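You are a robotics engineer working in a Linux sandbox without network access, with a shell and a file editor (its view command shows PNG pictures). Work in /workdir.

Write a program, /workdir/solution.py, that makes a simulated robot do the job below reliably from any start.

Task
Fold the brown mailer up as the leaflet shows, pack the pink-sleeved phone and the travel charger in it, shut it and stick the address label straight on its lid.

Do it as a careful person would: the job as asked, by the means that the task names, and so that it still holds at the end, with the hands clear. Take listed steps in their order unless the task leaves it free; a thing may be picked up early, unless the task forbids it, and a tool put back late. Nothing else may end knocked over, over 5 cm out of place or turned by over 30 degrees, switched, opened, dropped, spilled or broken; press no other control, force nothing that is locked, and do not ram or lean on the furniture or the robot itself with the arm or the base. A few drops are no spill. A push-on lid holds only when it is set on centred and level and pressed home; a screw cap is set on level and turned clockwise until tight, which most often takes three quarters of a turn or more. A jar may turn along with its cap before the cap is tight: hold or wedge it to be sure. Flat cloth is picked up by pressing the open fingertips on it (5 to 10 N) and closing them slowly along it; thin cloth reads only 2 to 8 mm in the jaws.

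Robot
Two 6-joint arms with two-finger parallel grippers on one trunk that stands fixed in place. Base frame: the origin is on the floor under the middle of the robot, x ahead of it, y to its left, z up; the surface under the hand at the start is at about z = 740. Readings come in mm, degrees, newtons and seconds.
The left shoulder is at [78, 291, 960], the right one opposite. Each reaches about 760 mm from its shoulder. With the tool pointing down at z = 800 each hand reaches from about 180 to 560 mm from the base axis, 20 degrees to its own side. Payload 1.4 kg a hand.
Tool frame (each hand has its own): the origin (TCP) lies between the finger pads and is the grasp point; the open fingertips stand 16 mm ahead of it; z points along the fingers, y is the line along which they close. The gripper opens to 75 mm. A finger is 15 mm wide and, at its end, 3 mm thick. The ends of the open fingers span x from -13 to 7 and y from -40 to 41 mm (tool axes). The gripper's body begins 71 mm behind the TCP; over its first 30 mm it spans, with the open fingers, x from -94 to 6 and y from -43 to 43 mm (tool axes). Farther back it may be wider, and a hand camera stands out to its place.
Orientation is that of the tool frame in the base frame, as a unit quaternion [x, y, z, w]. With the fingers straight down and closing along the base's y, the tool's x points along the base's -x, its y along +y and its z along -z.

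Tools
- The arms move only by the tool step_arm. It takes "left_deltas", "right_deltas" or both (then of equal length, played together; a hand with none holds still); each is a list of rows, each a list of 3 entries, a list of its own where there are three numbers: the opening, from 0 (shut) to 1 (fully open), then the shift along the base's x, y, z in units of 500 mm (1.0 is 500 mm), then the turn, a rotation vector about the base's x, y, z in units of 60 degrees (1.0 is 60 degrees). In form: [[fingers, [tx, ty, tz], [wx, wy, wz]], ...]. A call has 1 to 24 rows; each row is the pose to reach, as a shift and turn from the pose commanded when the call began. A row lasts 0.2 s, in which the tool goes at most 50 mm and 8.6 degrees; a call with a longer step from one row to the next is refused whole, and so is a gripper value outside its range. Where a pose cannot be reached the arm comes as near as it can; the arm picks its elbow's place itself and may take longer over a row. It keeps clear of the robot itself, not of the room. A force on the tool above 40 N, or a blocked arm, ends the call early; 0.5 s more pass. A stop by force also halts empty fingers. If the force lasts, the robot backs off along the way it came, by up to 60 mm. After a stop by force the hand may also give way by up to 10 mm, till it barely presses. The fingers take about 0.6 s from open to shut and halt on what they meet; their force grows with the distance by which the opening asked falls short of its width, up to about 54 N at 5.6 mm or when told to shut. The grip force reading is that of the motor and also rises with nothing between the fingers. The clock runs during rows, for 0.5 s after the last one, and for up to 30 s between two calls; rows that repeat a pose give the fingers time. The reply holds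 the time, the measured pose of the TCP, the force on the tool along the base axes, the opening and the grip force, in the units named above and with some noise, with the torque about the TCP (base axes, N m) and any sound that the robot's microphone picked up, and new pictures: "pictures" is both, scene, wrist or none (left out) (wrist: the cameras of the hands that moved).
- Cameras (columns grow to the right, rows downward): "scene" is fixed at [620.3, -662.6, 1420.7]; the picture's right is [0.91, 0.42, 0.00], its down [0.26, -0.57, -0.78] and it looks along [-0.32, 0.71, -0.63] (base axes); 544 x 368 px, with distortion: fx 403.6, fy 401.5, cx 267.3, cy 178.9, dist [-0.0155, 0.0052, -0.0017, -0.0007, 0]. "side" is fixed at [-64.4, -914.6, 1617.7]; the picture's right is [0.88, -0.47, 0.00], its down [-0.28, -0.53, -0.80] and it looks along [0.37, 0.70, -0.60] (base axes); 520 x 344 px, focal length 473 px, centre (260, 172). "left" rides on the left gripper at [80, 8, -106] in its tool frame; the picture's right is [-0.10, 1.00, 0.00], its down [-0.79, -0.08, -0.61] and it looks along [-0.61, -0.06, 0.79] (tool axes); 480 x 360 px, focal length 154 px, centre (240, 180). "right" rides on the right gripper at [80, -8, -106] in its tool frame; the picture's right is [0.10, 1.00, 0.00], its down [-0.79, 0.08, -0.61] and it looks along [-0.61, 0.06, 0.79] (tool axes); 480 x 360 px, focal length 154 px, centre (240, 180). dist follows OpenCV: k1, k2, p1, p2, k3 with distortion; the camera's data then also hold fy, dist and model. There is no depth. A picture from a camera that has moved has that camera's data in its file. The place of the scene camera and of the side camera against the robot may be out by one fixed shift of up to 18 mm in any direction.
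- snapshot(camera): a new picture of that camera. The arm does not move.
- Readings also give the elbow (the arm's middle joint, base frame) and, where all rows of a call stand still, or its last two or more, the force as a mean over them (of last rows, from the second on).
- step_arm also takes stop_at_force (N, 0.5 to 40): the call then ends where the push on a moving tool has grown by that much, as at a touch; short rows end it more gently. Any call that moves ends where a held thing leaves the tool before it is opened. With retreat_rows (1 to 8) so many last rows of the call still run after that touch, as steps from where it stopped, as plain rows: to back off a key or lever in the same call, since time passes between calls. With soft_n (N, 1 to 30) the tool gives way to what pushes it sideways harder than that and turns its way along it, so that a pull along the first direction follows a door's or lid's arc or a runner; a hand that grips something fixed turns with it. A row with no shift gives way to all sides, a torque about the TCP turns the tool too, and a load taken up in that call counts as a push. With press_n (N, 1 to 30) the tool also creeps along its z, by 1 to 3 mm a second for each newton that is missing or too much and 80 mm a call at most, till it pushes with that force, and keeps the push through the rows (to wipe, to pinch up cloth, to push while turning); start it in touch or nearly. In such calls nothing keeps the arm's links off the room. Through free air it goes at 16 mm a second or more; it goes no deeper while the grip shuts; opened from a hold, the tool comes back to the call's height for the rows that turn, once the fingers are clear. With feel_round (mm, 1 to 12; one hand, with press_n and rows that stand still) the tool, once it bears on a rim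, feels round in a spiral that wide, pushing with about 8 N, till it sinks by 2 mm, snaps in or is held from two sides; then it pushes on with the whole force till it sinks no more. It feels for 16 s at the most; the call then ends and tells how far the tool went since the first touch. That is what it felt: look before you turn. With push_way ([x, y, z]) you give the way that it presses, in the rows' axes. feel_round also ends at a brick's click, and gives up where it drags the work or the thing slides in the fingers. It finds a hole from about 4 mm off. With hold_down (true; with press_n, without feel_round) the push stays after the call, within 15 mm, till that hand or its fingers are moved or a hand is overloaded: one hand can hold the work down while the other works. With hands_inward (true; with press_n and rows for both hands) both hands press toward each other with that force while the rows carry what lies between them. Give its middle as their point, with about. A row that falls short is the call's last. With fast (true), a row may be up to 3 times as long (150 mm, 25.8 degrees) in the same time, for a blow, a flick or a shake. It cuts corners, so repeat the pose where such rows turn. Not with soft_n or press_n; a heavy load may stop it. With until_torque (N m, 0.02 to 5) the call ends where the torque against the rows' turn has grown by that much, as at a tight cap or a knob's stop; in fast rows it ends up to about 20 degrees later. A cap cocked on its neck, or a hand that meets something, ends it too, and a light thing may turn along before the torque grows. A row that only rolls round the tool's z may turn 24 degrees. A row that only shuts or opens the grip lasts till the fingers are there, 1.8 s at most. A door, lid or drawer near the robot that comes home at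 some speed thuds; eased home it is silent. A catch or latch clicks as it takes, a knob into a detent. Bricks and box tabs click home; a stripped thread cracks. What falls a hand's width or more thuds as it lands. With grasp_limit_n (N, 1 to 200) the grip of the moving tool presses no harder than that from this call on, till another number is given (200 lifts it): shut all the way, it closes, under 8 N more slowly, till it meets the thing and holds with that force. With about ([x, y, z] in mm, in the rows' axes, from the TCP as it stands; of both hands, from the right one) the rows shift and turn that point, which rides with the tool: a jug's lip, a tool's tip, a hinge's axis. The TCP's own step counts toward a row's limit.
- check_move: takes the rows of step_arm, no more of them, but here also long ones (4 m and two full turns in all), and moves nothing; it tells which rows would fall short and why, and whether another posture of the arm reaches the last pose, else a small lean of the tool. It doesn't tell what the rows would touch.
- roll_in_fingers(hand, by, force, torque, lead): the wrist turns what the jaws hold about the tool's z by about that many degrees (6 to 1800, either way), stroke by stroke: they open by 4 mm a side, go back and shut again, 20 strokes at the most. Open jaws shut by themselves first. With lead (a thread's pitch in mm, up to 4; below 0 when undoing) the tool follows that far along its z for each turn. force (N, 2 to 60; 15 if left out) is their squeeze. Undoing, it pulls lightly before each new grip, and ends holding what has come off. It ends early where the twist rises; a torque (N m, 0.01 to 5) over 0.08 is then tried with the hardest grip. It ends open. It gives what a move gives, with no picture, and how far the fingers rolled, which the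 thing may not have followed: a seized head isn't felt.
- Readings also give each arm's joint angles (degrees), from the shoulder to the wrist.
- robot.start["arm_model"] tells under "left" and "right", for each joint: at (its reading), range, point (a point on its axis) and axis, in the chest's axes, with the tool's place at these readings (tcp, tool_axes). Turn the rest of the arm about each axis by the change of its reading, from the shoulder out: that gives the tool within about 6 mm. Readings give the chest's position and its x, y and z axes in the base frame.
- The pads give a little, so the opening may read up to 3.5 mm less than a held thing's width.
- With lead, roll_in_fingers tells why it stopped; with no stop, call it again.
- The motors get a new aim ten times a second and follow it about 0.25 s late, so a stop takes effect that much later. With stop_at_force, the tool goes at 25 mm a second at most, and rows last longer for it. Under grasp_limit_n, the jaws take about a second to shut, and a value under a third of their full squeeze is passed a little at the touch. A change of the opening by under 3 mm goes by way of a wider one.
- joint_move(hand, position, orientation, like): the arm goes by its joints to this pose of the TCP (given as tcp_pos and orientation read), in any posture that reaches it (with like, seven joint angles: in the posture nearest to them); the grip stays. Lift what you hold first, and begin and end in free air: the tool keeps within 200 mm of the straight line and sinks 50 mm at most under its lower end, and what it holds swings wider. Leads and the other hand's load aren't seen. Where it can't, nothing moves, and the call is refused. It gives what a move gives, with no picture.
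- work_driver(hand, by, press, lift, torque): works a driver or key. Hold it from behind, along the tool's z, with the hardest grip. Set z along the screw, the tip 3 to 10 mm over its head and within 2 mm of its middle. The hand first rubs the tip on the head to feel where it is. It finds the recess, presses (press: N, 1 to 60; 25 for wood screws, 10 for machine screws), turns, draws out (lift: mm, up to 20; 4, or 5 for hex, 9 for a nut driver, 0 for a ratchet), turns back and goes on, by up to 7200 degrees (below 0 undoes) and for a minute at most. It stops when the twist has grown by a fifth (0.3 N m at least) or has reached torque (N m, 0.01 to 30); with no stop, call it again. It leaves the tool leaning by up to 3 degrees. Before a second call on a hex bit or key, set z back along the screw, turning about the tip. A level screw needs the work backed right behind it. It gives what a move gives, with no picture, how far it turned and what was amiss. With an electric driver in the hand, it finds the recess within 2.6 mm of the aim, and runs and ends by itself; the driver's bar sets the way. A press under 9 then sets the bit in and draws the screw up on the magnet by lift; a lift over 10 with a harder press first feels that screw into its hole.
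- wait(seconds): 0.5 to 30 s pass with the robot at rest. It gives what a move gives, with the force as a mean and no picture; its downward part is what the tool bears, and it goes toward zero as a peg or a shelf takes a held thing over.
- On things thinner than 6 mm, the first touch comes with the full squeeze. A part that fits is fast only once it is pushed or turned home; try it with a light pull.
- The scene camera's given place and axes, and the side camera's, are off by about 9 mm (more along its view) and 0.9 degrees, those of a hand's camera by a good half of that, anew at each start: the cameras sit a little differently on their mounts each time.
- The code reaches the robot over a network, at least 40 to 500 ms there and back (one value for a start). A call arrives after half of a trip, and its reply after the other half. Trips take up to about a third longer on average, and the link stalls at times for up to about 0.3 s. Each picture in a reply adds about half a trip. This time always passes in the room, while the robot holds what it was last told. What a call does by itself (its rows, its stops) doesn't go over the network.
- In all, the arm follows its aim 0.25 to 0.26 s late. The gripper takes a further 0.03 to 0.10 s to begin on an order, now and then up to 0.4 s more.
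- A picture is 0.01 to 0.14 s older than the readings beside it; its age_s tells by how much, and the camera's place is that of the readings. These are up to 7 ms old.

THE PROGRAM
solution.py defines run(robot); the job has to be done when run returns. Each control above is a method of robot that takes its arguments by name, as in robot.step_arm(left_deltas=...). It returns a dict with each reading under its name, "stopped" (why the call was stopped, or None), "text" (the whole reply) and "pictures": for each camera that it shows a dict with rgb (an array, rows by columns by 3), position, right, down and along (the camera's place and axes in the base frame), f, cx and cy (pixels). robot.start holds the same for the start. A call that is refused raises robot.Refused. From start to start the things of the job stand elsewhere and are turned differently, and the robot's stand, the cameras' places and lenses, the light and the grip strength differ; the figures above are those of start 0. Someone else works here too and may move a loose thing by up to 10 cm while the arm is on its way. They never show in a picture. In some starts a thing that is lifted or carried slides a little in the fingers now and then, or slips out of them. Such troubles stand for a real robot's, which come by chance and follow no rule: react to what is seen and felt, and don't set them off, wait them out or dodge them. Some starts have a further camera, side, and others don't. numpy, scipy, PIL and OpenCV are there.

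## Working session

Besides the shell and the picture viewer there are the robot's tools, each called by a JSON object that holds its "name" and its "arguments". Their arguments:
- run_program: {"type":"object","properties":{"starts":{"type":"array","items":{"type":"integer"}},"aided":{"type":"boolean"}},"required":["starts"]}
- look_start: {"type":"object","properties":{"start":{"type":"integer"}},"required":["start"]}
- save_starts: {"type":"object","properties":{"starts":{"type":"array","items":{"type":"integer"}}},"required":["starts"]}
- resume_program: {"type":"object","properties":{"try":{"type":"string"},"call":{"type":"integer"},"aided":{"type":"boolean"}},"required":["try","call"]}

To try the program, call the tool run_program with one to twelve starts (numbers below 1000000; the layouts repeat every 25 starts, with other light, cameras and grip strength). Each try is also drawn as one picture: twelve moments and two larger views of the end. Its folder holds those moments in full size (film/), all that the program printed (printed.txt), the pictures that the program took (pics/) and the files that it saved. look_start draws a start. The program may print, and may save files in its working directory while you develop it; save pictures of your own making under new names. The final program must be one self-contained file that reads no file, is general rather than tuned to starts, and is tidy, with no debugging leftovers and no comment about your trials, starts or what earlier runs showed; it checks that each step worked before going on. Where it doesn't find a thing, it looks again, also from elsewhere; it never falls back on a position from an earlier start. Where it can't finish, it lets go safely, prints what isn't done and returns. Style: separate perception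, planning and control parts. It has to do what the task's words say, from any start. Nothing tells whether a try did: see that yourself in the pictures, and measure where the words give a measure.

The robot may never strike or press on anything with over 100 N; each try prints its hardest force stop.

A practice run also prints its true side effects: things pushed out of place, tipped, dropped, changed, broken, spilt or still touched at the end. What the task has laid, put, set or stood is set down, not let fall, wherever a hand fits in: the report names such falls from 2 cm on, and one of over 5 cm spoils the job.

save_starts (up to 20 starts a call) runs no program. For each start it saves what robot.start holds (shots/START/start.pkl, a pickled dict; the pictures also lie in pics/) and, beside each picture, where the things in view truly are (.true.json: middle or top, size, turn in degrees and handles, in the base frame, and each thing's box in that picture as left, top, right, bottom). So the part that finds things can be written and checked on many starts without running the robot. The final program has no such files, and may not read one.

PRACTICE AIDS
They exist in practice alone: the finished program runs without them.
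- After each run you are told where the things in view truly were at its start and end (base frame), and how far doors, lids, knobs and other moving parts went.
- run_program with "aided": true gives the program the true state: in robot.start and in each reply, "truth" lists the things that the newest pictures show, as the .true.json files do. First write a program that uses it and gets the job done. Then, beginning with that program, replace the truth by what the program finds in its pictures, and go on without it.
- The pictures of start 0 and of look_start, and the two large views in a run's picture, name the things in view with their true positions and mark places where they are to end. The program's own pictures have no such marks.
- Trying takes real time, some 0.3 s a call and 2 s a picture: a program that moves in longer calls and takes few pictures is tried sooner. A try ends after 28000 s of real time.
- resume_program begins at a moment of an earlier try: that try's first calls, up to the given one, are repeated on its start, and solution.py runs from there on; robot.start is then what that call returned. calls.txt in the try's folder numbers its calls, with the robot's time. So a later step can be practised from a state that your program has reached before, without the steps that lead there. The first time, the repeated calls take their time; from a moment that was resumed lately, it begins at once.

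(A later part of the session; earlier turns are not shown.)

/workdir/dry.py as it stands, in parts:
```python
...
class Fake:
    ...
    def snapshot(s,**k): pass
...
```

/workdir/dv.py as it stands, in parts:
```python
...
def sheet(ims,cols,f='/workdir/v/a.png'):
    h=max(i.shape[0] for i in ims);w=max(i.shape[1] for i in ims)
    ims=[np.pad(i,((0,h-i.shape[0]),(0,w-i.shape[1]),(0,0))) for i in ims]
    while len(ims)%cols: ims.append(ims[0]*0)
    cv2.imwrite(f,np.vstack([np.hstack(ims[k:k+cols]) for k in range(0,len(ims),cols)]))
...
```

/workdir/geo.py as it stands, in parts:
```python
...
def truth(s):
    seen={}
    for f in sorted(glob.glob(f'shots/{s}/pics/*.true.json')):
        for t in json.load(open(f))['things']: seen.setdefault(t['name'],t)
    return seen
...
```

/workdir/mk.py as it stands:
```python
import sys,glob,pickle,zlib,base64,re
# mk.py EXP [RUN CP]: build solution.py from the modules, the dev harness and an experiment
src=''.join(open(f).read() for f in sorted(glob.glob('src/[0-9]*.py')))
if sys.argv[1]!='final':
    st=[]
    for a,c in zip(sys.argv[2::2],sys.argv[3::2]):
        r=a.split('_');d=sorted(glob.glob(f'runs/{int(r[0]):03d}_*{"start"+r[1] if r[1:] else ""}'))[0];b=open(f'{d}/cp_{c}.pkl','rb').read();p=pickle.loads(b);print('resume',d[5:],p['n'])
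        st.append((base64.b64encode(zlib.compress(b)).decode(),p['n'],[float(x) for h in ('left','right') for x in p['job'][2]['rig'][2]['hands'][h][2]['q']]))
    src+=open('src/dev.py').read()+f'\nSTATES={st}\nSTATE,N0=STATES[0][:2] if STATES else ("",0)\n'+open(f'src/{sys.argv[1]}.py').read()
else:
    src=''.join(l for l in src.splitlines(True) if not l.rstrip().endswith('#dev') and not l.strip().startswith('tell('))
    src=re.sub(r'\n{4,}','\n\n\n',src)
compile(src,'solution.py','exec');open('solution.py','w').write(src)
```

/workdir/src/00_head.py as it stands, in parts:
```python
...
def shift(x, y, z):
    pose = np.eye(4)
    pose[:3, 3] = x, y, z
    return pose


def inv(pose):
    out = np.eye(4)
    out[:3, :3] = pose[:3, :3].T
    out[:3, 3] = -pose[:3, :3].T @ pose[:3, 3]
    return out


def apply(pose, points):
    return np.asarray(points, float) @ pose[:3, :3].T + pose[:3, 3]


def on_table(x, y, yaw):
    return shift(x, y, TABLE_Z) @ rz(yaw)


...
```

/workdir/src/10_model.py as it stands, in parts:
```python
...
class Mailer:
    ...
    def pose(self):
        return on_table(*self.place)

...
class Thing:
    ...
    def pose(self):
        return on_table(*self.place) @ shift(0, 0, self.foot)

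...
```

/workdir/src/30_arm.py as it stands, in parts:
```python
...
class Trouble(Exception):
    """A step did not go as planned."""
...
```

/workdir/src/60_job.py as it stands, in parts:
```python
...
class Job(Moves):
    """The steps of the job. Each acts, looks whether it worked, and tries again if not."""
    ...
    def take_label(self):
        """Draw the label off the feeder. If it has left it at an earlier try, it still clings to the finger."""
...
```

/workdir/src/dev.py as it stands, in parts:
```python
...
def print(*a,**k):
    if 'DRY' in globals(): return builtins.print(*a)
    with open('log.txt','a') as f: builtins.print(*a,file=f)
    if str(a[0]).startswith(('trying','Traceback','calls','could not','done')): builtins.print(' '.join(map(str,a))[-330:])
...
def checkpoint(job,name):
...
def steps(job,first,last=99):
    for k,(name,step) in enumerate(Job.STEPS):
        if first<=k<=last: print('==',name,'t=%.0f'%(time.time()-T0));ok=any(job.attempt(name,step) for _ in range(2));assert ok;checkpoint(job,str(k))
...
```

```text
truly, at the start (base frame, mm): brown mailer middle [450.0, -41.0, 741.0], turned -64.0 degrees; pink-sleeved phone middle [418.0, 342.0, 748.0], turned -82.0 degrees; brown mailer inside top [454.0, -39.0, 743.0], turned -64.0 degrees; travel charger middle [527.0, 249.0, 749.0], turned -69.0 degrees; address label middle [467.0, -341.0, 815.0], turned -82.0 degrees; brown mailer front wall middle [374.0, -79.0, 741.0], turned to 0.0 degrees (shut 90.0, open 0.0); brown mailer right front ear middle [428.0, -186.0, 741.0], turned to -0.0 degrees (shut 90.0, open 0.0); brown mailer left front ear middle [321.0, 29.0, 741.0], turned to -0.0 degrees (shut 90.0, open 0.0); brown mailer left inner wall middle [365.0, 130.0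, 741.0], turned to 0.0 degrees (shut 90.0, open 0.0); brown mailer left wall top middle [379.0, 102.0, 741.0], turned to 0.0 degrees (shut 90.0, open 0.0); brown mailer right outer wall middle [507.0, -155.0, 741.0], turned to -0.0 degrees (shut 90.0, open 0.0); brown mailer left outer wall middle [393.0, 73.0, 741.0], turned to -0.0 degrees (shut 90.0, open 0.0); brown mailer right wall top middle [521.0, -184.0, 741.0], turned to 0.0 degrees (shut 90.0, open 0.0); brown mailer right inner wall middle [536.0, -213.0, 741.0], turned to 0.0 degrees (shut 90.0, open 0.0); brown mailer back wall middle [527.0, -3.0, 741.0], turned to -0.0 degrees (shut 90.0, open 0.0); brown mailer left back ear middle [472.0, 104.0, 741.0], turned to 0.0 degrees (shut 90.0, open 0.0)
truly, at the end (base frame, mm): brown mailer middle [413.0, 20.0, 741.0], turned -89.0 degrees; pink-sleeved phone middle [410.0, 23.0, 751.0], turned -89.0 degrees; brown mailer inside top [417.0, 20.0, 743.0], turned -89.0 degrees; travel charger middle [407.0, 24.0, 769.0], turned -89.0 degrees; address label middle [413.0, -2.0, 799.0], turned -90.0 degrees; brown mailer right wall top middle [415.0, -75.0, 800.0], turned to 84.0 degrees (shut 90.0, open 0.0); brown mailer left wall top middle [412.0, 115.0, 800.0], turned to 85.1 degrees (shut 90.0, open 0.0); brown mailer right front ear middle [382.0, -76.0, 770.0], turned to 89.5 degrees (shut 90.0, open 0.0); brown mailer left front ear middle [380.0, 115.0, 770.0], turned to 89.5 degrees (shut 90.0, open 0.0); brown mailer left outer wall middle [412.0, 118.0, 771.0], turned to 89.5 degrees (shut 90.0, open 0.0); brown mailer right outer wall middle [415.0, -79.0, 771.0], turned to 89.5 degrees (shut 90.0, open 0.0); brown mailer right inner wall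 middle [414.0, -72.0, 772.0], turned to 95.3 degrees (shut 90.0, open 0.0); brown mailer right lid wing middle [415.0, -67.0, 776.0], turned to 90.5 degrees (shut 90.0, open 0.0); brown mailer left inner wall middle [412.0, 111.0, 772.0], turned to 94.1 degrees (shut 90.0, open 0.0); brown mailer left lid wing middle [412.0, 107.0, 776.0], turned to 90.6 degrees (shut 90.0, open 0.0); brown mailer left back ear middle [443.0, 115.0, 769.0], turned to 89.5 degrees (shut 90.0, open 0.0)
truly, parts that move: brown mailer front wall turns from 90 (shut) to 0 (open) degrees: 0 at the start, -0.1 to 157.1 on the way, 88.4 at the end; brown mailer right front ear turns from 90 (shut) to 0 (open) degrees: -0 at the start, -64.2 to 172 on the way, 89.5 at the end; brown mailer left front ear turns from 90 (shut) to 0 (open) degrees: -0 at the start, -64.2 to 172 on the way, 89.5 at the end; brown mailer left inner wall turns from 90 (shut) to 0 (open) degrees: 0 at the start, 0 to 110.7 on the way, 94.1 at the end; brown mailer left wall top turns from 90 (shut) to 0 (open) degrees: 0 at the start, 0 to 98.8 on the way, 85.1 at the end; brown mailer right outer wall turns from 90 (shut) to 0 (open) degrees: -0 at the start, -3.9 to 90.4 on the way, 89.5 at the end; brown mailer left outer wall turns from 90 (shut) to 0 (open) degrees: -0 at the start, -0.2 to 90.4 on the way, 89.5 at the end; brown mailer right wall top turns from 90 (shut) to 0 (open) degrees: 0 at the start, 0 to 97.7 on the way, 84 at the end
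trying again: stopped in row 4 (left hand): the held thing left the tool; the commanded pose is now the measured one
The mailer is folded, packed, shut and labelled.

start 31002: the program ran to its end; ended at 1100 s after 501 calls; force stops 0; side effects: none; picture: runs/099_start31002/film.png
truly, at the start (base frame, mm): brown mailer middle [395.0, -31.0, 741.0], turned -90.0 degrees; pink-sleeved phone middle [289.0, 354.0, 748.0], turned 93.0 degrees; brown mailer inside top [399.0, -31.0, 743.0], turned -90.0 degrees; travel charger middle [466.0, 368.0, 749.0], turned -29.0 degrees; address label middle [327.0, -352.0, 815.0], turned -87.0 degrees; brown mailer front wall middle [310.0, -31.0, 741.0], turned to 0.0 degrees (shut 90.0, open 0.0); brown mailer right front ear middle [312.0, -151.0, 741.0], turned to -0.0 degrees (shut 90.0, open 0.0); brown mailer left inner wall middle [395.0, 161.0, 741.0], turned to 0.0 degrees (shut 90.0, open 0.0); brown mailer right outer wall middle [396.0, -158.0, 741.0], turned to -0.0 degrees (shut 90.0, open 0.0); brown mailer left wall top middle [395.0, 129.0, 741.0], turned to 0.0 degrees (shut 90.0, open 0.0); brown mailer left front ear middle [311.0, 89.0, 741.0], turned to -0.0 degrees (shut 90.0, open 0.0); brown mailer right wall top middle [396.0, -191.0, 741.0], turned to 0.0 degrees (shut 90.0, open 0.0); brown mailer left outer wall middle [395.0, 97.0, 741.0], turned to -0.0 degrees (shut 90.0, open 0.0); brown mailer right inner wall middle [396.0, -223.0, 741.0], turned to 0.0 degrees (shut 90.0, open 0.0); brown mailer back wall middle [481.0, -31.0, 741.0], turned to -0.0 degrees (shut 90.0, open 0.0); brown mailer right back ear middle [480.0, -150.0, 741.0], turned to 0.0 degrees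 (shut 90.0, open 0.0)
truly, at the end (base frame, mm): brown mailer middle [402.0, 21.0, 741.0], turned -88.0 degrees; pink-sleeved phone middle [401.0, 24.0, 751.0], turned 91.0 degrees; travel charger middle [401.0, 22.0, 769.0], turned -88.0 degrees; address label middle [406.0, 4.0, 799.0], turned -88.0 degrees; brown mailer left wall top middle [399.0, 116.0, 800.0], turned to 83.8 degrees (shut 90.0, open 0.0); brown mailer right wall top middle [406.0, -74.0, 800.0], turned to 84.3 degrees (shut 90.0, open 0.0); brown mailer right front ear middle [374.0, -75.0, 770.0], turned to 89.5 degrees (shut 90.0, open 0.0); brown mailer left outer wall middle [399.0, 120.0, 771.0], turned to 89.5 degrees (shut 90.0, open 0.0); brown mailer left front ear middle [367.0, 115.0, 770.0], turned to 89.5 degrees (shut 90.0, open 0.0); brown mailer right outer wall middle [406.0, -77.0, 771.0], turned to 89.5 degrees (shut 90.0, open 0.0); brown mailer left inner wall middle [399.0, 113.0, 772.0], turned to 95.4 degrees (shut 90.0, open 0.0); brown mailer left lid wing middle [399.0, 108.0, 776.0], turned to 91.2 degrees (shut 90.0, open 0.0); brown mailer right inner wall middle [406.0, -70.0, 772.0], turned to 94.9 degrees (shut 90.0, open 0.0); brown mailer right lid wing middle [406.0, -65.0, 776.0], turned to 91.3 degrees (shut 90.0, open 0.0); brown mailer right back ear middle [437.0, -73.0, 769.0], turned to 89.5 degrees (shut 90.0, open 0.0); label feeder middle [370.0, -350.0, 777.0], turned -87.0 degrees
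truly, parts that move: brown mailer front wall turns from 90 (shut) to 0 (open) degrees: 0 at the start, 0 to 153.9 on the way, 89 at the end; brown mailer right front ear turns from 90 (shut) to 0 (open) degrees: -0 at the start, -53.8 to 172 on the way, 89.5 at the end; brown mailer left inner wall turns from 90 (shut) to 0 (open) degrees: 0 at the start, 0 to 111.9 on the way, 95.4 at the end; brown mailer right outer wall turns from 90 (shut) to 0 (open) degrees: -0 at the start, -3.3 to 90.4 on the way, 89.5 at the end; brown mailer left wall top turns from 90 (shut) to 0 (open) degrees: 0 at the start, 0 to 97.6 on the way, 83.8 at the end; brown mailer left front ear turns from 90 (shut) to 0 (open) degrees: -0 at the start, -53.7 to 172 on the way, 89.5 at the end; brown mailer right wall top turns from 90 (shut) to 0 (open) degrees: 0 at the start, 0 to 97.4 on the way, 84.3 at the end; brown mailer left outer wall turns from 90 (shut) to 0 (open) degrees: -0 at the start, -0.2 to 90.4 on the way, 89.5 at the end
The mailer is folded, packed, shut and labelled.

start 32015: the program ran to its end; ended at 1231 s after 566 calls; force stops 0; side effects: none; picture: runs/099_start32015/film.png
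truly, at the start (base frame, mm): brown mailer middle [425.0, 5.0, 741.0], turned -84.0 degrees; pink-sleeved phone middle [405.0, 371.0, 748.0], turned -124.0 degrees; brown mailer inside top [429.0, 6.0, 743.0], turned -84.0 degrees; travel charger middle [519.0, 326.0, 749.0], turned -158.0 degrees; address label middle [362.0, -275.0, 815.0], turned -114.0 degrees; brown mailer front wall middle [340.0, -4.0, 741.0], turned to 0.0 degrees (shut 90.0, open 0.0); brown mailer right front ear middle [355.0, -123.0, 741.0], turned to -0.0 degrees (shut 90.0, open 0.0); brown mailer right outer wall middle [439.0, -121.0, 741.0], turned to -0.0 degrees (shut 90.0, open 0.0); brown mailer left front ear middle [328.0, 115.0, 741.0], turned to -0.0 degrees (shut 90.0, open 0.0); brown mailer right wall top middle [443.0, -153.0, 741.0], turned to 0.0 degrees (shut 90.0, open 0.0); brown mailer right inner wall middle [446.0, -185.0, 741.0], turned to 0.0 degrees (shut 90.0, open 0.0); label feeder middle [401.0, -293.0, 777.0], turned -114.0 degrees; brown mailer left outer wall middle [410.0, 132.0, 741.0], turned to -0.0 degrees (shut 90.0, open 0.0); brown mailer back wall middle [510.0, 15.0, 741.0], turned to -0.0 degrees (shut 90.0, open 0.0); brown mailer right back ear middle [522.0, -104.0, 741.0], turned to 0.0 degrees (shut 90.0, open 0.0); brown mailer left wall top middle [407.0, 164.0, 741.0], turned to 0.0 degrees (shut 90.0, open 0.0)
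truly, at the end (base frame, mm): brown mailer middle [409.0, 17.0, 741.0], turned -87.0 degrees; pink-sleeved phone middle [409.0, 16.0, 751.0], turned 92.0 degrees; brown mailer inside top [413.0, 17.0, 743.0], turned -87.0 degrees; travel charger middle [407.0, 17.0, 769.0], turned 93.0 degrees; address label middle [407.0, -2.0, 799.0], turned -88.0 degrees; brown mailer left wall top middle [404.0, 112.0, 800.0], turned to 84.9 degrees (shut 90.0, open 0.0); brown mailer right wall top middle [413.0, -79.0, 800.0], turned to 84.9 degrees (shut 90.0, open 0.0); label feeder middle [401.0, -293.0, 777.0], turned -114.0 degrees; brown mailer right front ear middle [381.0, -80.0, 770.0], turned to 89.5 degrees (shut 90.0, open 0.0); brown mailer left outer wall middle [404.0, 115.0, 771.0], turned to 89.5 degrees (shut 90.0, open 0.0); brown mailer left front ear middle [372.0, 110.0, 770.0], turned to 89.5 degrees (shut 90.0, open 0.0); brown mailer right outer wall middle [413.0, -82.0, 771.0], turned to 89.5 degrees (shut 90.0, open 0.0); brown mailer left inner wall middle [404.0, 108.0, 772.0], turned to 94.3 degrees (shut 90.0, open 0.0); brown mailer left lid wing middle [405.0, 103.0, 776.0], turned to 91.1 degrees (shut 90.0, open 0.0); brown mailer right inner wall middle [413.0, -75.0, 772.0], turned to 94.4 degrees (shut 90.0, open 0.0); brown mailer right lid wing middle [413.0, -70.0, 776.0], turned to 91.9 degrees (shut 90.0, open 0.0)
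truly, parts that move: brown mailer front wall turns from 90 (shut) to 0 (open) degrees: 0 at the start, 0 to 155.3 on the way, 88.5 at the end; brown mailer right front ear turns from 90 (shut) to 0 (open) degrees: -0 at the start, -58.4 to 172 on the way, 89.5 at the end; brown mailer right outer wall turns from 90 (shut) to 0 (open) degrees: -0 at the start, -3.2 to 90.4 on the way, 89.5 at the end; brown mailer left front ear turns from 90 (shut) to 0 (open) degrees: -0 at the start, -58.4 to 171.9 on the way, 89.5 at the end; brown mailer right wall top turns from 90 (shut) to 0 (open) degrees: 0 at the start, 0 to 97.8 on the way, 84.9 at the end; brown mailer right inner wall turns from 90 (shut) to 0 (open) degrees: 0 at the start, 0 to 111 on the way, 94.4 at the end; brown mailer left outer wall turns from 90 (shut) to 0 (open) degrees: -0 at the start, -0.2 to 90.4 on the way, 89.5 at the end; brown mailer back wall turns from 90 (shut) to 0 (open) degrees: -0 at the start, -0 to 150.5 on the way, 91.3 at the end
trying again: stopped in row 1 (left hand): the held thing left the tool; the commanded pose is now the measured one
The mailer is folded, packed, shut and labelled.

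start 33017: the program ran to its end; ended at 1113 s after 552 calls; force stops 0; side effects: none; picture: runs/099_start33017/film.png
truly, at the start (base frame, mm): brown mailer middle [378.0, 92.0, 741.0], turned -89.0 degrees; pink-sleeved phone middle [335.0, 390.0, 748.0], turned 87.0 degrees; brown mailer inside top [382.0, 92.0, 743.0], turned -89.0 degrees; travel charger middle [476.0, 353.0, 749.0], turned 65.0 degrees; address label middle [329.0, -287.0, 815.0], turned -82.0 degrees; brown mailer right front ear middle [296.0, -29.0, 741.0], turned to -0.0 degrees (shut 90.0, open 0.0); brown mailer left inner wall middle [375.0, 284.0, 741.0], turned to 0.0 degrees (shut 90.0, open 0.0); brown mailer left wall top middle [376.0, 252.0, 741.0], turned to 0.0 degrees (shut 90.0, open 0.0); brown mailer left outer wall middle [376.0, 219.0, 741.0], turned to -0.0 degrees (shut 90.0, open 0.0); brown mailer right outer wall middle [380.0, -36.0, 741.0], turned to -0.0 degrees (shut 90.0, open 0.0); brown mailer right wall top middle [381.0, -68.0, 741.0], turned to 0.0 degrees (shut 90.0, open 0.0); brown mailer right inner wall middle [381.0, -100.0, 741.0], turned to 0.0 degrees (shut 90.0, open 0.0); brown mailer left front ear middle [292.0, 210.0, 741.0], turned to -0.0 degrees (shut 90.0, open 0.0); brown mailer left back ear middle [460.0, 213.0, 741.0], turned to 0.0 degrees (shut 90.0, open 0.0); brown mailer front wall middle [293.0, 90.0, 741.0], turned to -0.0 degrees (shut 90.0, open 0.0); brown mailer right back ear middle [464.0, -27.0, 741.0], turned to 0.0 degrees (shut 90.0, open 0.0)
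truly, at the end (base frame, mm): brown mailer middle [393.0, 20.0, 741.0], turned -90.0 degrees; pink-sleeved phone middle [390.0, 24.0, 751.0], turned 90.0 degrees; brown mailer inside top [397.0, 20.0, 743.0], turned -90.0 degrees; travel charger middle [393.0, 22.0, 769.0], turned -90.0 degrees; address label middle [396.0, 1.0, 799.0], turned -90.0 degrees; label feeder middle [372.0, -280.0, 777.0], turned -82.0 degrees; brown mailer left wall top middle [393.0, 115.0, 800.0], turned to 84.6 degrees (shut 90.0, open 0.0); brown mailer right wall top middle [393.0, -75.0, 800.0], turned to 84.8 degrees (shut 90.0, open 0.0); brown mailer left front ear middle [361.0, 115.0, 770.0], turned to 89.5 degrees (shut 90.0, open 0.0); brown mailer right front ear middle [361.0, -75.0, 770.0], turned to 89.5 degrees (shut 90.0, open 0.0); brown mailer left outer wall middle [393.0, 119.0, 771.0], turned to 89.5 degrees (shut 90.0, open 0.0); brown mailer right outer wall middle [393.0, -78.0, 771.0], turned to 89.5 degrees (shut 90.0, open 0.0); brown mailer left inner wall middle [393.0, 111.0, 772.0], turned to 94.6 degrees (shut 90.0, open 0.0); brown mailer left lid wing middle [393.0, 107.0, 776.0], turned to 90.9 degrees (shut 90.0, open 0.0); brown mailer right lid wing middle [393.0, -67.0, 776.0], turned to 90.1 degrees (shut 90.0, open 0.0); brown mailer right inner wall middle [393.0, -71.0, 772.0], turned to 94.5 degrees (shut 90.0, open 0.0)
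truly, parts that move: brown mailer right front ear turns from 90 (shut) to 0 (open) degrees: -0 at the start, -71.3 to 172 on the way, 89.5 at the end; brown mailer left inner wall turns from 90 (shut) to 0 (open) degrees: 0 at the start, 0 to 109.9 on the way, 94.6 at the end; brown mailer left wall top turns from 90 (shut) to 0 (open) degrees: 0 at the start, 0 to 98.2 on the way, 84.6 at the end; brown mailer left outer wall turns from 90 (shut) to 0 (open) degrees: -0 at the start, -0.2 to 90.4 on the way, 89.5 at the end; brown mailer right outer wall turns from 90 (shut) to 0 (open) degrees: -0 at the start, -2.7 to 90.4 on the way, 89.5 at the end; brown mailer right wall top turns from 90 (shut) to 0 (open) degrees: 0 at the start, 0 to 98.5 on the way, 84.8 at the end; brown mailer right inner wall turns from 90 (shut) to 0 (open) degrees: 0 at the start, 0 to 109.2 on the way, 94.5 at the end; brown mailer left front ear turns from 90 (shut) to 0 (open) degrees: -0 at the start, -71.3 to 172 on the way, 89.5 at the end
The mailer is folded, packed, shut and labelled.
```

```bash
cd /workdir; ls runs/099_start25005/pics/*.png | xargs -n1 basename | sort -n | tail -82 | head -44| tr '\n' ' '
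```

```text
427_left.png 428_right.png 431_left.png 446_right.png 451_left.png 454_left.png 455_right.png 458_left.png 471_right.png 476_left.png 479_left.png 480_right.png 487_left.png 488_right.png 503_left.png 504_right.png 519_left.png 520_right.png 545_left.png 546_right.png 549_right.png 557_left.png 558_right.png 561_right.png 571_right.png 574_right.png 577_right.png 587_right.png 590_right.png 593_right.png 604_right.png 607_right.png 610_right.png 620_right.png 632_left.png 633_right.png 636_right.png 639_right.png 647_right.png 650_right.png 653_right.png 660_right.png 663_right.png 666_right.png 
```

```bash
cd /workdir && python3 - <<'EOF'
import cv2,numpy as np
ims=[]
for n in (561,571,577,587,593,604,610,620):
    im=cv2.resize(cv2.imread(f'runs/099_start25005/pics/{n}_right.png')[85:215,185:335],None,fx=2.6,fy=2.6,interpolation=cv2.INTER_CUBIC);cv2.putText(im,str(n),(2,14),0,.5,(0,255,255),1);ims.append(im)
cv2.imwrite('v/sheet.png',np.vstack([np.hstack(ims[:4]),np.hstack(ims[4:])]))
EOF
sed -n '505,575p' runs/099_start25005/calls.txt | tr '\n' ';' | sed 's/ s step_arm//g'; echo; cat runs/093_*/printed.txt | cut -c1-420; sed -n '/^def shows/,/^class Table/p' src/20_see.py
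```

```text
505 1039.0 s wait;506 1039.2 s snapshot;507 1040.7;508 1041.6;509 1042.4;510 1046.7;511 1049.8;512 1051.0;513 1055.5;514 1056.6 s wait;515 1056.8 s snapshot;516 1060.0;517 1061.1 s wait;518 1061.3 s snapshot;519 1064.3;520 1065.5 s wait;521 1065.6 s snapshot;522 1067.2;523 1068.0;524 1068.9;525 1069.7;526 1074.0;527 1076.9;528 1078.1;529 1082.6;530 1083.8 s wait;531 1083.9 s snapshot;532 1086.5;533 1087.7 s wait;534 1087.8 s snapshot;535 1090.8;536 1092.0 s wait;537 1092.1 s snapshot;538 1093.7;539 1094.5;540 1095.4;541 1096.2;542 1100.5;543 1103.6;544 1104.9;545 1109.3;546 1110.5 s wait;547 1110.6 s snapshot;548 1113.2;549 1114.4 s wait;550 1114.5 s snapshot;551 1117.7;552 1118.9 s wait;553 1119.0 s snapshot;554 1120.6;555 1121.4;556 1122.3;557 1123.1;558 1127.4;559 1130.5;560 1131.7;561 1136.2;562 1137.3 s wait;563 1137.5 s snapshot;564 1139.0;565 1140.5;566 1141.7;567 1142.8;568 1144.2;569 1145.7;570 1146.6 s joint_move;571 1147.4 s joint_move;572 1148.8;573 1151.5;574 1152.6 s wait;575 1152.8 s snapshot;
d=-5 up [2. 9.] t0 top18 e[0.9 2. ] g74.7/0| near [2. 9.] t0 top17 e[ 0.9 -0.1] g19.4/0| shut [ 8. 13.] t1 top26 e[4. 3.5] g0.0/54| (20, 90, 0) end [ 7. 60.] t71 top98 e[-0. -0.9] g0.0/53|
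calls 56 real 87
d=5 up [ 4.5 11. ] t0 top21 e[-2.5 -1.5] g74.5/0| near [ 4.5 11. ] t2 top23 e[-0.7 -1.4] g19.8/0| shut [ 6.7 12. ] t0 top25 e[-4.6 -3.4] g0.3/59| (25, -90, 0) end [ 7.7 68. ] t67 top104 e[1.9 0.6] g0.3/59|
calls 48 real 82
d=-5 up [3. 9.] t0 top18 e[3.5 1.8] g74.5/0| near [2. 8.] t0 top15 e[1. 0.5] g20.0/0| shut [ 6.9 12. ] t1 top25 e[2.9 5.7] g0.1/56| (25, 90, 0) end [10.9 61. ] t66 top98 e[1.2 2.4] g0.1/56|
calls 47 real 72
d=5 up [3. 9.] t0 top18 e[-6.1 -3.3] g74.8/0| near [ 5. 11.] t0 top22 e[-0.7 0.1] g20.4/0| shut [10. 13.] t4 top26 e[-1.7 0.8] g0.1/54| (25, 90, 0) end [ 8. 67.] t67 top104 e[0.3 2.2] g0.1/54|
calls 50 real 79
d=-2.5 up [2. 8.] t0 top17 e[0.4 0.8] g75.0/0| near [3. 9.] t0 top18 e[ 1.7 -0.1] g19.9/0| shut [ 7.1 13. ] t1 top25 e[3.5 0.1] g0.1/52| (25, -90, 0) end [ 6.5 65. ] t67 top102 e[0.4 0.7] g0.1/52|
calls 60 real 85
d=2.5 up [ 5.1 11. ] t0 top21 e[3.1 0.1] g74.9/0| near [ 5.1 11. ] t0 top22 e[3.5 1.4] g19.9/0| shut [ 8. 12.] t1 top25 e[-1.3 -0.5] g0.1/56| (25, 90, 0) end [12.7 69. ] t66 top106 e[5.2 5.4] g0.1/56|
calls 50 real 87
d=-2.5 up [3.1 9. ] t0 top18 e[1.8 2.5] g74.7/0| near [2. 8.] t0 top16 e[-1. 0.1] g19.9/0| shut [ 7.1 13. ] t1 top25 e[2.6 2.9] g0.5/56| (25, 90, 0) end [ 9.6 64. ] t67 top100 e[0.9 2.1] g0.5/56|
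calls 48 real 85
d=-5 up [3. 9.] t0 top17 e[1.3 2.4] g75.3/0| near [1. 7.] t0 top13 e[-1.5 -1. ] g19.9/0| shut [ 7. 13.] t3 top26 e[3.1 5.2] g0.2/55| (25, 90, 0) end [10. 62.] t67 top99 e[-0.4 1.5] g0.2/55|
calls 47 real 86
d=-5 up [2.2 9. ] t0 top17 e[0.5 0.5] g75.0/0| near [1. 7.] t0 top14 e[-2.5 -0.4] g20.2/0| shut [ 8. 13.] t0 top26 e[3.3 4.5] g0.7/57| (20, 90, 0) end [ 6.8 58. ] t72 top96 e[-0.6 -1.6] g0.7/57|
calls 63 real 90
d=5 TROUBLE the label does not come off the feeder end [-0. 0.] t0 top1 e[ 0.3 -0.2] g50.0/0|
calls 85 real 136
def shows(view, thing):
    """Whether the view shows a thing's colour where its top would be."""
    length, width, height = thing.kind.size
    points = [(x * length, y * width, height) for x in np.linspace(-0.4, 0.4, 7) for y in np.linspace(-0.1, 0.4, 7)]
    return view.sample(getattr(view, thing.kind.colour), view.project(apply(thing.pose, points))).mean() > 0.45


def find_fingertips(views):
    """Pixels of both open fingertips: the dark spikes that stay put while the scene behind changes."""
    top, left, zoom = 120, 170, 6
    grey = np.median([view.rgb[top:top + 80, left:left + 140].mean(-1) for view in views], axis=0)
    large = cv2.resize(grey.astype(np.float32), None, fx=zoom, fy=zoom, interpolation=cv2.INTER_CUBIC)
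    dark = large < (np.percentile(grey[55:], 8) + np.median(grey[:25])) / 2
    labels = cv2.connectedComponents(dark.astype(np.uint8))[1]
    tips = []
    for half in np.split(labels[-1], 2):
        rows, columns = np.nonzero(labels == np.bincount(half[half > 0], minlength=1).argmax())
        end = rows < rows.min() + 1.5 * zoom
        tips.append(((columns[end].mean() + 0.5) / zoom - 0.5 + left, rows.min() / zoom - 0.5 + top))
    return np.array(tips)


class Table:
```

View /workdir/v/sheet.png

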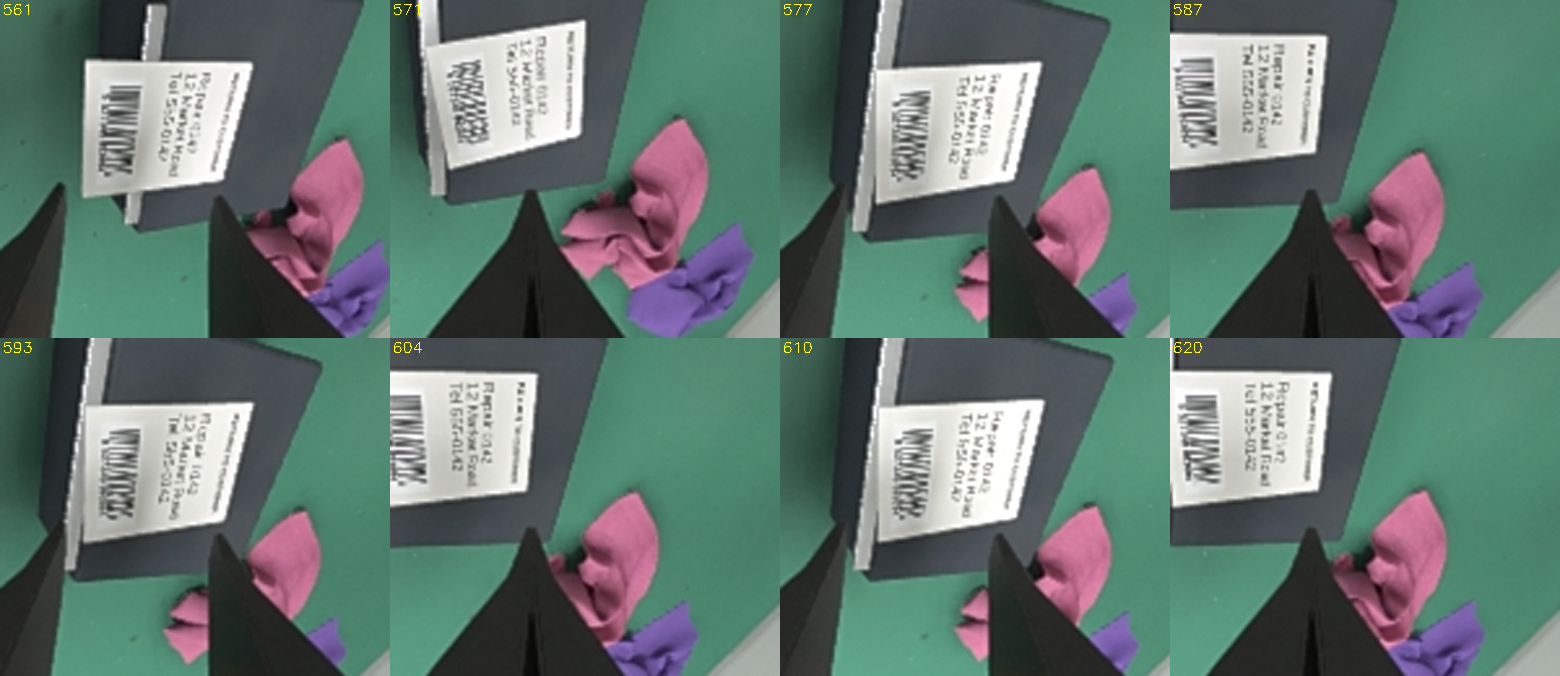

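```bash
cd /workdir && sed -n 1,50p src/dev.py; sed -n '/^def steps/,$p' src/dev.py; cat src/x42.py; cat > src/x46.py <<'EOF'
def experiment(job,r):
    global tell
    steps(job,0,0)
    H=job.rig['right'];r.snapshot(camera='scene')
    t=r.truth['address label'];B=inv(on_table(*t['centre'][:2],t['yaw'])@shift(0,0,75));out=[]
    def L(job,tag,*a,**k):
        r.snapshot(camera='right');t=r.truth['address label']
        out.append(f"{tag} {apply(B,t['centre'])} t{t['tilt']} top{t['foot_top_z'][1]-815:.0f} tip{apply(B,H.place)} e{(B[:3,:3]@(H.place-H.goal[:3,3]))} g{H.gap:.1f}/{H.grip:.0f}|")
    tell=L;Job.swing_box=Job.inspect=lambda *a:None
    peel=Job.peel_label
    def once(self,label,turns):
        checkpoint(job,'h');out.append(f'seen {apply(B,label.pose[:3,3])}');peel(self,label,turns);raise Trouble('one')
    Job.peel_label=once
    try: job.take_label()
    except Trouble as e: out.append(f'{e} {job.label_turns}')
    L(job,'end');builtins.print(' '.join(' '.join(out).split()))
EOF
python3 mk.py x46
```

```text
import pickle, base64, zlib, time
np.set_printoptions(precision=1,suppress=True,linewidth=200)
QUIET=()
import builtins,sys as _sys
def print(*a,**k):
    if 'DRY' in globals(): return builtins.print(*a)
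    with open('log.txt','a') as f: builtins.print(*a,file=f)
    if str(a[0]).startswith(('trying','Traceback','calls','could not','done')): builtins.print(' '.join(map(str,a))[-330:])
class Spy:
    def __init__(s,robot):
        s.r=robot;s.start=robot.start;s.Refused=robot.Refused;s.log=[];s.truth={};s.n=N0;s.tag='';s.rig=None;s.shown={};s.all=False;s.note('start',{},robot.start)
    def note(s,f,k,o):
        for t in (o.get('truth') or []): s.truth[t['name']]=t;t['n']=s.n
        s.log.append(dict(f=f,n=s.n,tag=s.tag,o=o))
    def __getattr__(s,f):
        def call(**k):
            s.n+=1;o=getattr(s.r,f)(**k);s.note(f,k,o)
            extra=[l for l in o['text'].split('\n') if l and not l.startswith(('stops so','t:','left_','right_','chest','left joints','right joints','truth','picture'))]
            if extra and f!='snapshot': print('  #%d'%s.n,f,' / '.join(extra)[:220])
            return o
        return call
    def box(s):
        b=s.truth['brown mailer'];return [*b['centre'][:2],b['yaw']]
    def angles(s):
        sh=lambda n:''.join(w[0] for w in n.split()[2:]) if n!='brown mailer lid' else 'lid'
        b=s.truth.get('brown mailer',{})
        w='%.0f,%.0f,%.0f %.0f t%s '%(*b['centre'],b['yaw'],b.get('tilt'));old=s.shown.get('box');s.shown['box']=w
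        return (w if w!=old else '')+' '.join('%s=%.0f'%(sh(n),t['now']) for n,t in s.truth.items() if 'now' in t and t.get('n')==s.n and (s.all and abs(t['now'])>2 or abs(t['now']-s.shown.get(n,0))>1.5) and not s.shown.update({n:t['now']}))
def checkpoint(job,name):
    r=job.rig.robot;job.rig.robot=None
    def plain(x):
        if isinstance(x,Kind): return ('@K',x.name)
        if isinstance(x,dict): return {plain(k):plain(v) for k,v in x.items()}
        if isinstance(x,Table): return ('@','Table',dict(x.__dict__,room=np.minimum(x.room,255).astype(np.uint8)))
        if type(x).__module__==Rig.__module__ and hasattr(x,'__dict__') and not isinstance(x,tuple): return ('@',type(x).__name__,plain(x.__dict__))
        return x
    pickle.dump(dict(n=r.n,job=plain(job),truth=r.truth),open(f'cp_{name}.pkl','wb'));job.rig.robot=r
    print('CP',name,r.n)
def restore(spy,state=None):
    def build(x):
        if isinstance(x,dict): return {build(k):build(v) for k,v in x.items()}
        if isinstance(x,tuple) and len(x)==2 and isinstance(x[0],str) and x[0]=='@K': return globals()[x[1].upper()]
        if isinstance(x,tuple) and len(x)==3 and isinstance(x[0],str) and x[0]=='@':
            o=object.__new__(globals()[x[1]]);o.__dict__.update(build(x[2]));return o
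        return x
    d=pickle.loads(state or zlib.decompress(base64.b64decode(STATE)));job=build(d['job']);job.rig.robot=spy;spy.truth=d['truth']
    job.rig.clicks=0;job.locked=set()
    for h in job.rig.hands.values(): h.astray=True;h.grip=0
def steps(job,first,last=99):
    for k,(name,step) in enumerate(Job.STEPS):
        if first<=k<=last: print('==',name,'t=%.0f'%(time.time()-T0));ok=any(job.attempt(name,step) for _ in range(2));assert ok;checkpoint(job,str(k))
T0=time.time()
def cheat(job):
    job.mailer.place[:]=job.rig.robot.box()
def sync(job,*hands):
    if 'DRY' in globals(): return
    for h in hands or HANDS: job.rig.anchor(h)
    job.rig.robot.snapshot(camera='scene');cheat(job)
def run(robot):
    global STATE,N0
    if STATES: q=np.r_[np.array(robot.start['left_joint angles'])[JOINTS],np.array(robot.start['right_joint angles'])[JOINTS]];STATE,N0,_=min(STATES,key=lambda s:np.abs(q-s[2]).sum())
    spy=Spy(robot);t=time.time()
    try: experiment(restore(spy) if STATE else Job(spy),spy)
    except Exception:
        import traceback;e=_sys.exc_info();print('Traceback',*[f'{f.name}:{f.lineno}' for f in traceback.extract_tb(e[2])],repr(e[1]))
    pickle.dump(spy.log,open('log.pkl','wb'));print('calls',spy.n,'real %.0f'%(time.time()-t))
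def experiment(job,r):
    global tell
    steps(job,0,0)
    H=job.rig['right']
    def L(job,tag,*a,**k):
        o=r.snapshot(camera='right');t=r.truth['address label'];B=inv(job.things[LABEL].pose);o=[e['o'] for e in r.log if 'right_force' in e['o']][-1]
        f=r.truth.get('label feeder',{})
        builtins.print(tag,'lab',apply(B,t['centre']),t['tilt'],'feeder',f.get('centre'),'tip',apply(B,apply(H.pose,(0,0,0))),'e',B[:3,:3]@(H.place-H.goal[:3,3]),'F',B[:3,:3]@H.force,'read',B[:3,:3]@o['right_force'],'g',H.gap,H.grip,'q',H.q)
    tell=L
    try: builtins.print(job.take_label())
    except Trouble as e: builtins.print('TROUBLE',e)
    L(job,'end')
```

{"name": "run_program", "arguments": {"starts": [25005], "aided": true}}

```text
start 25005: the program ran to its end; ended at 107 s after 81 calls; force stops 0; side effects: post label is still touched; picture: runs/100_start25005/film.png
truly, at the start (base frame, mm): brown mailer middle [424.0, 85.0, 741.0], turned -90.0 degrees; pink-sleeved phone middle [377.0, 398.0, 748.0], turned -102.0 degrees; brown mailer inside top [428.0, 85.0, 743.0], turned -90.0 degrees; travel charger middle [531.0, 326.0, 749.0], turned -129.0 degrees; address label middle [438.0, -289.0, 815.0], turned -64.0 degrees; brown mailer right front ear middle [340.0, -34.0, 741.0], turned to -0.0 degrees (shut 90.0, open 0.0); brown mailer left front ear middle [341.0, 205.0, 741.0], turned to -0.0 degrees (shut 90.0, open 0.0); brown mailer right wall top middle [424.0, -75.0, 741.0], turned to 0.0 degrees (shut 90.0, open 0.0); brown mailer right outer wall middle [424.0, -42.0, 741.0], turned to -0.0 degrees (shut 90.0, open 0.0); brown mailer right inner wall middle [424.0, -106.0, 741.0], turned to 0.0 degrees (shut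 90.0, open 0.0); brown mailer left wall top middle [425.0, 245.0, 741.0], turned to 0.0 degrees (shut 90.0, open 0.0); brown mailer left outer wall middle [425.0, 213.0, 741.0], turned to -0.0 degrees (shut 90.0, open 0.0); brown mailer left inner wall middle [425.0, 277.0, 741.0], turned to 0.0 degrees (shut 90.0, open 0.0); brown mailer front wall middle [339.0, 85.0, 741.0], turned to -0.0 degrees (shut 90.0, open 0.0); brown mailer left back ear middle [509.0, 205.0, 741.0], turned to 0.0 degrees (shut 90.0, open 0.0); brown mailer right back ear middle [508.0, -35.0, 741.0], turned to 0.0 degrees (shut 90.0, open 0.0)
truly, at the end (base frame, mm): brown mailer middle [424.0, 85.0, 741.0], turned -90.0 degrees; pink-sleeved phone middle [377.0, 398.0, 748.0], turned -102.0 degrees; brown mailer inside top [428.0, 85.0, 743.0], turned -90.0 degrees; travel charger middle [531.0, 326.0, 749.0], turned -129.0 degrees; address label middle [446.0, -287.0, 879.0], turned -64.0 degrees; label feeder middle [476.0, -270.0, 777.0], turned -64.0 degrees; brown mailer left front ear middle [341.0, 205.0, 741.0], turned to -0.0 degrees (shut 90.0, open 0.0); brown mailer right inner wall middle [424.0, -106.0, 741.0], turned to 0.0 degrees (shut 90.0, open 0.0); brown mailer left outer wall middle [425.0, 213.0, 741.0], turned to -0.0 degrees (shut 90.0, open 0.0); brown mailer left wall top middle [425.0, 245.0, 741.0], turned to 0.0 degrees (shut 90.0, open 0.0); brown mailer left inner wall middle [425.0, 277.0, 741.0], turned to 0.0 degrees (shut 90.0, open 0.0); brown mailer front wall middle [339.0, 85.0, 741.0], turned to -0.0 degrees (shut 90.0, open 0.0); brown mailer right wall top middle [424.0, -75.0, 741.0], turned to 0.0 degrees (shut 90.0, open 0.0); brown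 mailer left back ear middle [509.0, 205.0, 741.0], turned to 0.0 degrees (shut 90.0, open 0.0); pink polishing cloth middle [690.0, -344.0, 758.0]; brown mailer right outer wall middle [424.0, -42.0, 741.0], turned to -0.0 degrees (shut 90.0, open 0.0)
truly, parts that move: brown mailer right front ear turns from 90 (shut) to 0 (open) degrees: -0 at the start, -0 to -0 on the way, -0 at the end; brown mailer left front ear turns from 90 (shut) to 0 (open) degrees: -0 at the start, -0 to -0 on the way, -0 at the end; brown mailer right wall top turns from 90 (shut) to 0 (open) degrees: 0 at the start, 0 to 0 on the way, 0 at the end; brown mailer right outer wall turns from 90 (shut) to 0 (open) degrees: -0 at the start, -0 to -0 on the way, -0 at the end; brown mailer right inner wall turns from 90 (shut) to 0 (open) degrees: 0 at the start, 0 to 0 on the way, 0 at the end; brown mailer left wall top turns from 90 (shut) to 0 (open) degrees: 0 at the start, 0 to 0 on the way, 0 at the end; brown mailer left outer wall turns from 90 (shut) to 0 (open) degrees: -0 at the start, -0 to -0 on the way, -0 at the end; brown mailer left inner wall turns from 90 (shut) to 0 (open) degrees: 0 at the start, 0 to 0 on the way, 0 at the end
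seen [ -6.7 -14.9 0. ] up [-0.9 2.7 9. ] t0 top18 tip[-5.8 -7.9 21.4] e[ 0.9 -0.7 0.7] g74.9/0| near [-0.9 2.7 10. ] t4 top20 tip[ -7.1 -32.3 9.4] e[-0.3 -0.2 0.4] g19.9/0| shut [-0.5 8. 13. ] t1 top25 tip[ -7.6 -31.5 11.4] e[-0.7 0.7 2.3] g0.5/53| one (25, -90, 0) end [ 1.7 8.1 64. ] t67 top101 tip[ -5.9 -15. 87.3] e[ 0.8 -0. 2.3] g0.5/53|
calls 81 real 182
```

```bash
cd /workdir && cp sol_099.py solution.py; for n in 561 571; do cat runs/099_start25005/pics/${n}_right.json; echo; done; for f in $(ls runs/100_start25005/pics/*_right.json | tail -6); do echo $f; cat $f; echo; done | cut -c1-150; tail -12 runs/100_start25005/log.txt | cut -c1-200; tail -16 runs/100_start25005/calls.txt | tr '\n' ';'; sed -n '500,515p' runs/099_start25005/calls.txt | tr '\n' ';'; python3 - <<'EOF'
import cv2,numpy as np,glob
ims=[]
for p in ['runs/099_start25005/pics/561_right.png']+sorted(glob.glob('runs/100_start25005/pics/*_right.png'))[-5:]:
    im=cv2.resize(cv2.imread(p)[85:215,175:325],None,fx=3,fy=3,interpolation=cv2.INTER_CUBIC);cv2.putText(im,p[-13:],(2,14),0,.5,(0,255,255),1);ims.append(im)
cv2.imwrite('v/sheet.png',np.vstack([np.hstack(ims[:3]),np.hstack(ims[3:])]))
EOF
```

```text
{"position": [309.2, -267.6, 970.9], "right": [0.7209, 0.5286, 0.4482], "down": [0.1839, -0.7695, 0.6117], "along": [0.6682, -0.3585, -0.6519], "f": 153.6, "cx": 240.0, "cy": 180.0, "age_s": 0.045}
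{"position": [344.0, -249.9, 1007.3], "right": [0.7313, 0.5132, 0.4491], "down": [0.1699, -0.775, 0.6087], "along": [0.6604, -0.3689, -0.6541], "f": 153.6, "cx": 240.0, "cy": 180.0, "age_s": 0.023}
runs/100_start25005/pics/078_right.json
{"position": [250.6, -220.0, 1077.5], "right": [-0.1306, 0.9912, -0.0188], "down": [0.5829, 0.0921, 0.8073], "along": [0.802, 0.0945, -0.5898], "f": 1
runs/100_start25005/pics/082_right.json
{"position": [309.0, -265.3, 969.8], "right": [0.7302, 0.5237, 0.4389], "down": [0.1833, -0.7689, 0.6125], "along": [0.6581, -0.3668, -0.6575], "f": 1
runs/100_start25005/pics/089_right.json
{"position": [350.2, -246.5, 942.3], "right": [0.7365, 0.5089, 0.4457], "down": [0.1654, -0.7745, 0.6106], "along": [0.6559, -0.376, -0.6545], "f": 15
runs/100_start25005/pics/092_right.json
{"position": [326.2, -256.2, 929.6], "right": [0.733, 0.5108, 0.4491], "down": [0.1626, -0.7727, 0.6135], "along": [0.6605, -0.3767, -0.6495], "f": 15
runs/100_start25005/pics/094_right.json
{"position": [326.2, -257.2, 931.6], "right": [0.7295, 0.509, 0.4569], "down": [0.1637, -0.7784, 0.606], "along": [0.6642, -0.3673, -0.6512], "f": 153
runs/100_start25005/pics/097_right.json
{"position": [343.3, -250.1, 1007.4], "right": [0.7311, 0.5104, 0.4528], "down": [0.1641, -0.7757, 0.6093], "along": [0.6623, -0.3711, -0.6509], "f": 
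   misses [1.8 0.6 0.8 0.6 0.4 0.5 0.5] [-0.2 -0.2 -0.4  2.9 -0.1  1.9 13.8  7.6 -3.1 -0.2 -0.5 -0.1  1.1  2.5  8.   0.   0.2  0.1]
   misses [0.3 0.3 0.8 0.3 0.6 0.4 0.5] [ 0.   0.   0.3  4.4  0.5  2.3 24.   7.3 -2.   0.4 -0.8  0.   2.  -0.3  1.8 -0.1  0.2  0.1]
   check [(array([0.3, 0.3, 0.2]), 246), (array([-2.2,  1.4,  0. ]), 192)]
   found label [ 420.6 -287.7  -63.7] 78 1.7
   found phone [ 361.4  397.7 -102.3] 80 1.55
   found charger [ 514.7  325.4 -126.2] 80 1.58
CP 0 62
   found label [ 419.9 -287.6  -63.7] 79 1.72
   label turns (25, -90, 0) 46.99880787852874
   again label [ 1.8 -1.9 -0.8] 78 1.0 0.97
CP h 69
calls 81 real 182
66 83.5 s snapshot;67 87.4 s step_arm;68 88.5 s wait;69 88.7 s snapshot;70 90.2 s step_arm;71 91.1 s step_arm;72 91.9 s step_arm;73 92.8 s step_arm;74 97.0 s step_arm;75 97.2 s snapshot;76 100.3 s step_arm;77 100.5 s snapshot;78 101.8 s step_arm;79 101.9 s snapshot;80 106.5 s step_arm;81 106.6 s snapshot;500 1032.5 s step_arm;501 1033.6 s wait;502 1033.7 s snapshot;503 1034.0 s snapshot;504 1037.9 s step_arm;505 1039.0 s wait;506 1039.2 s snapshot;507 1040.7 s step_arm;508 1041.6 s step_arm;509 1042.4 s step_arm;510 1046.7 s step_arm;511 1049.8 s step_arm;512 1051.0 s step_arm;513 1055.5 s step_arm;514 1056.6 s wait;515 1056.8 s snapshot;
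```

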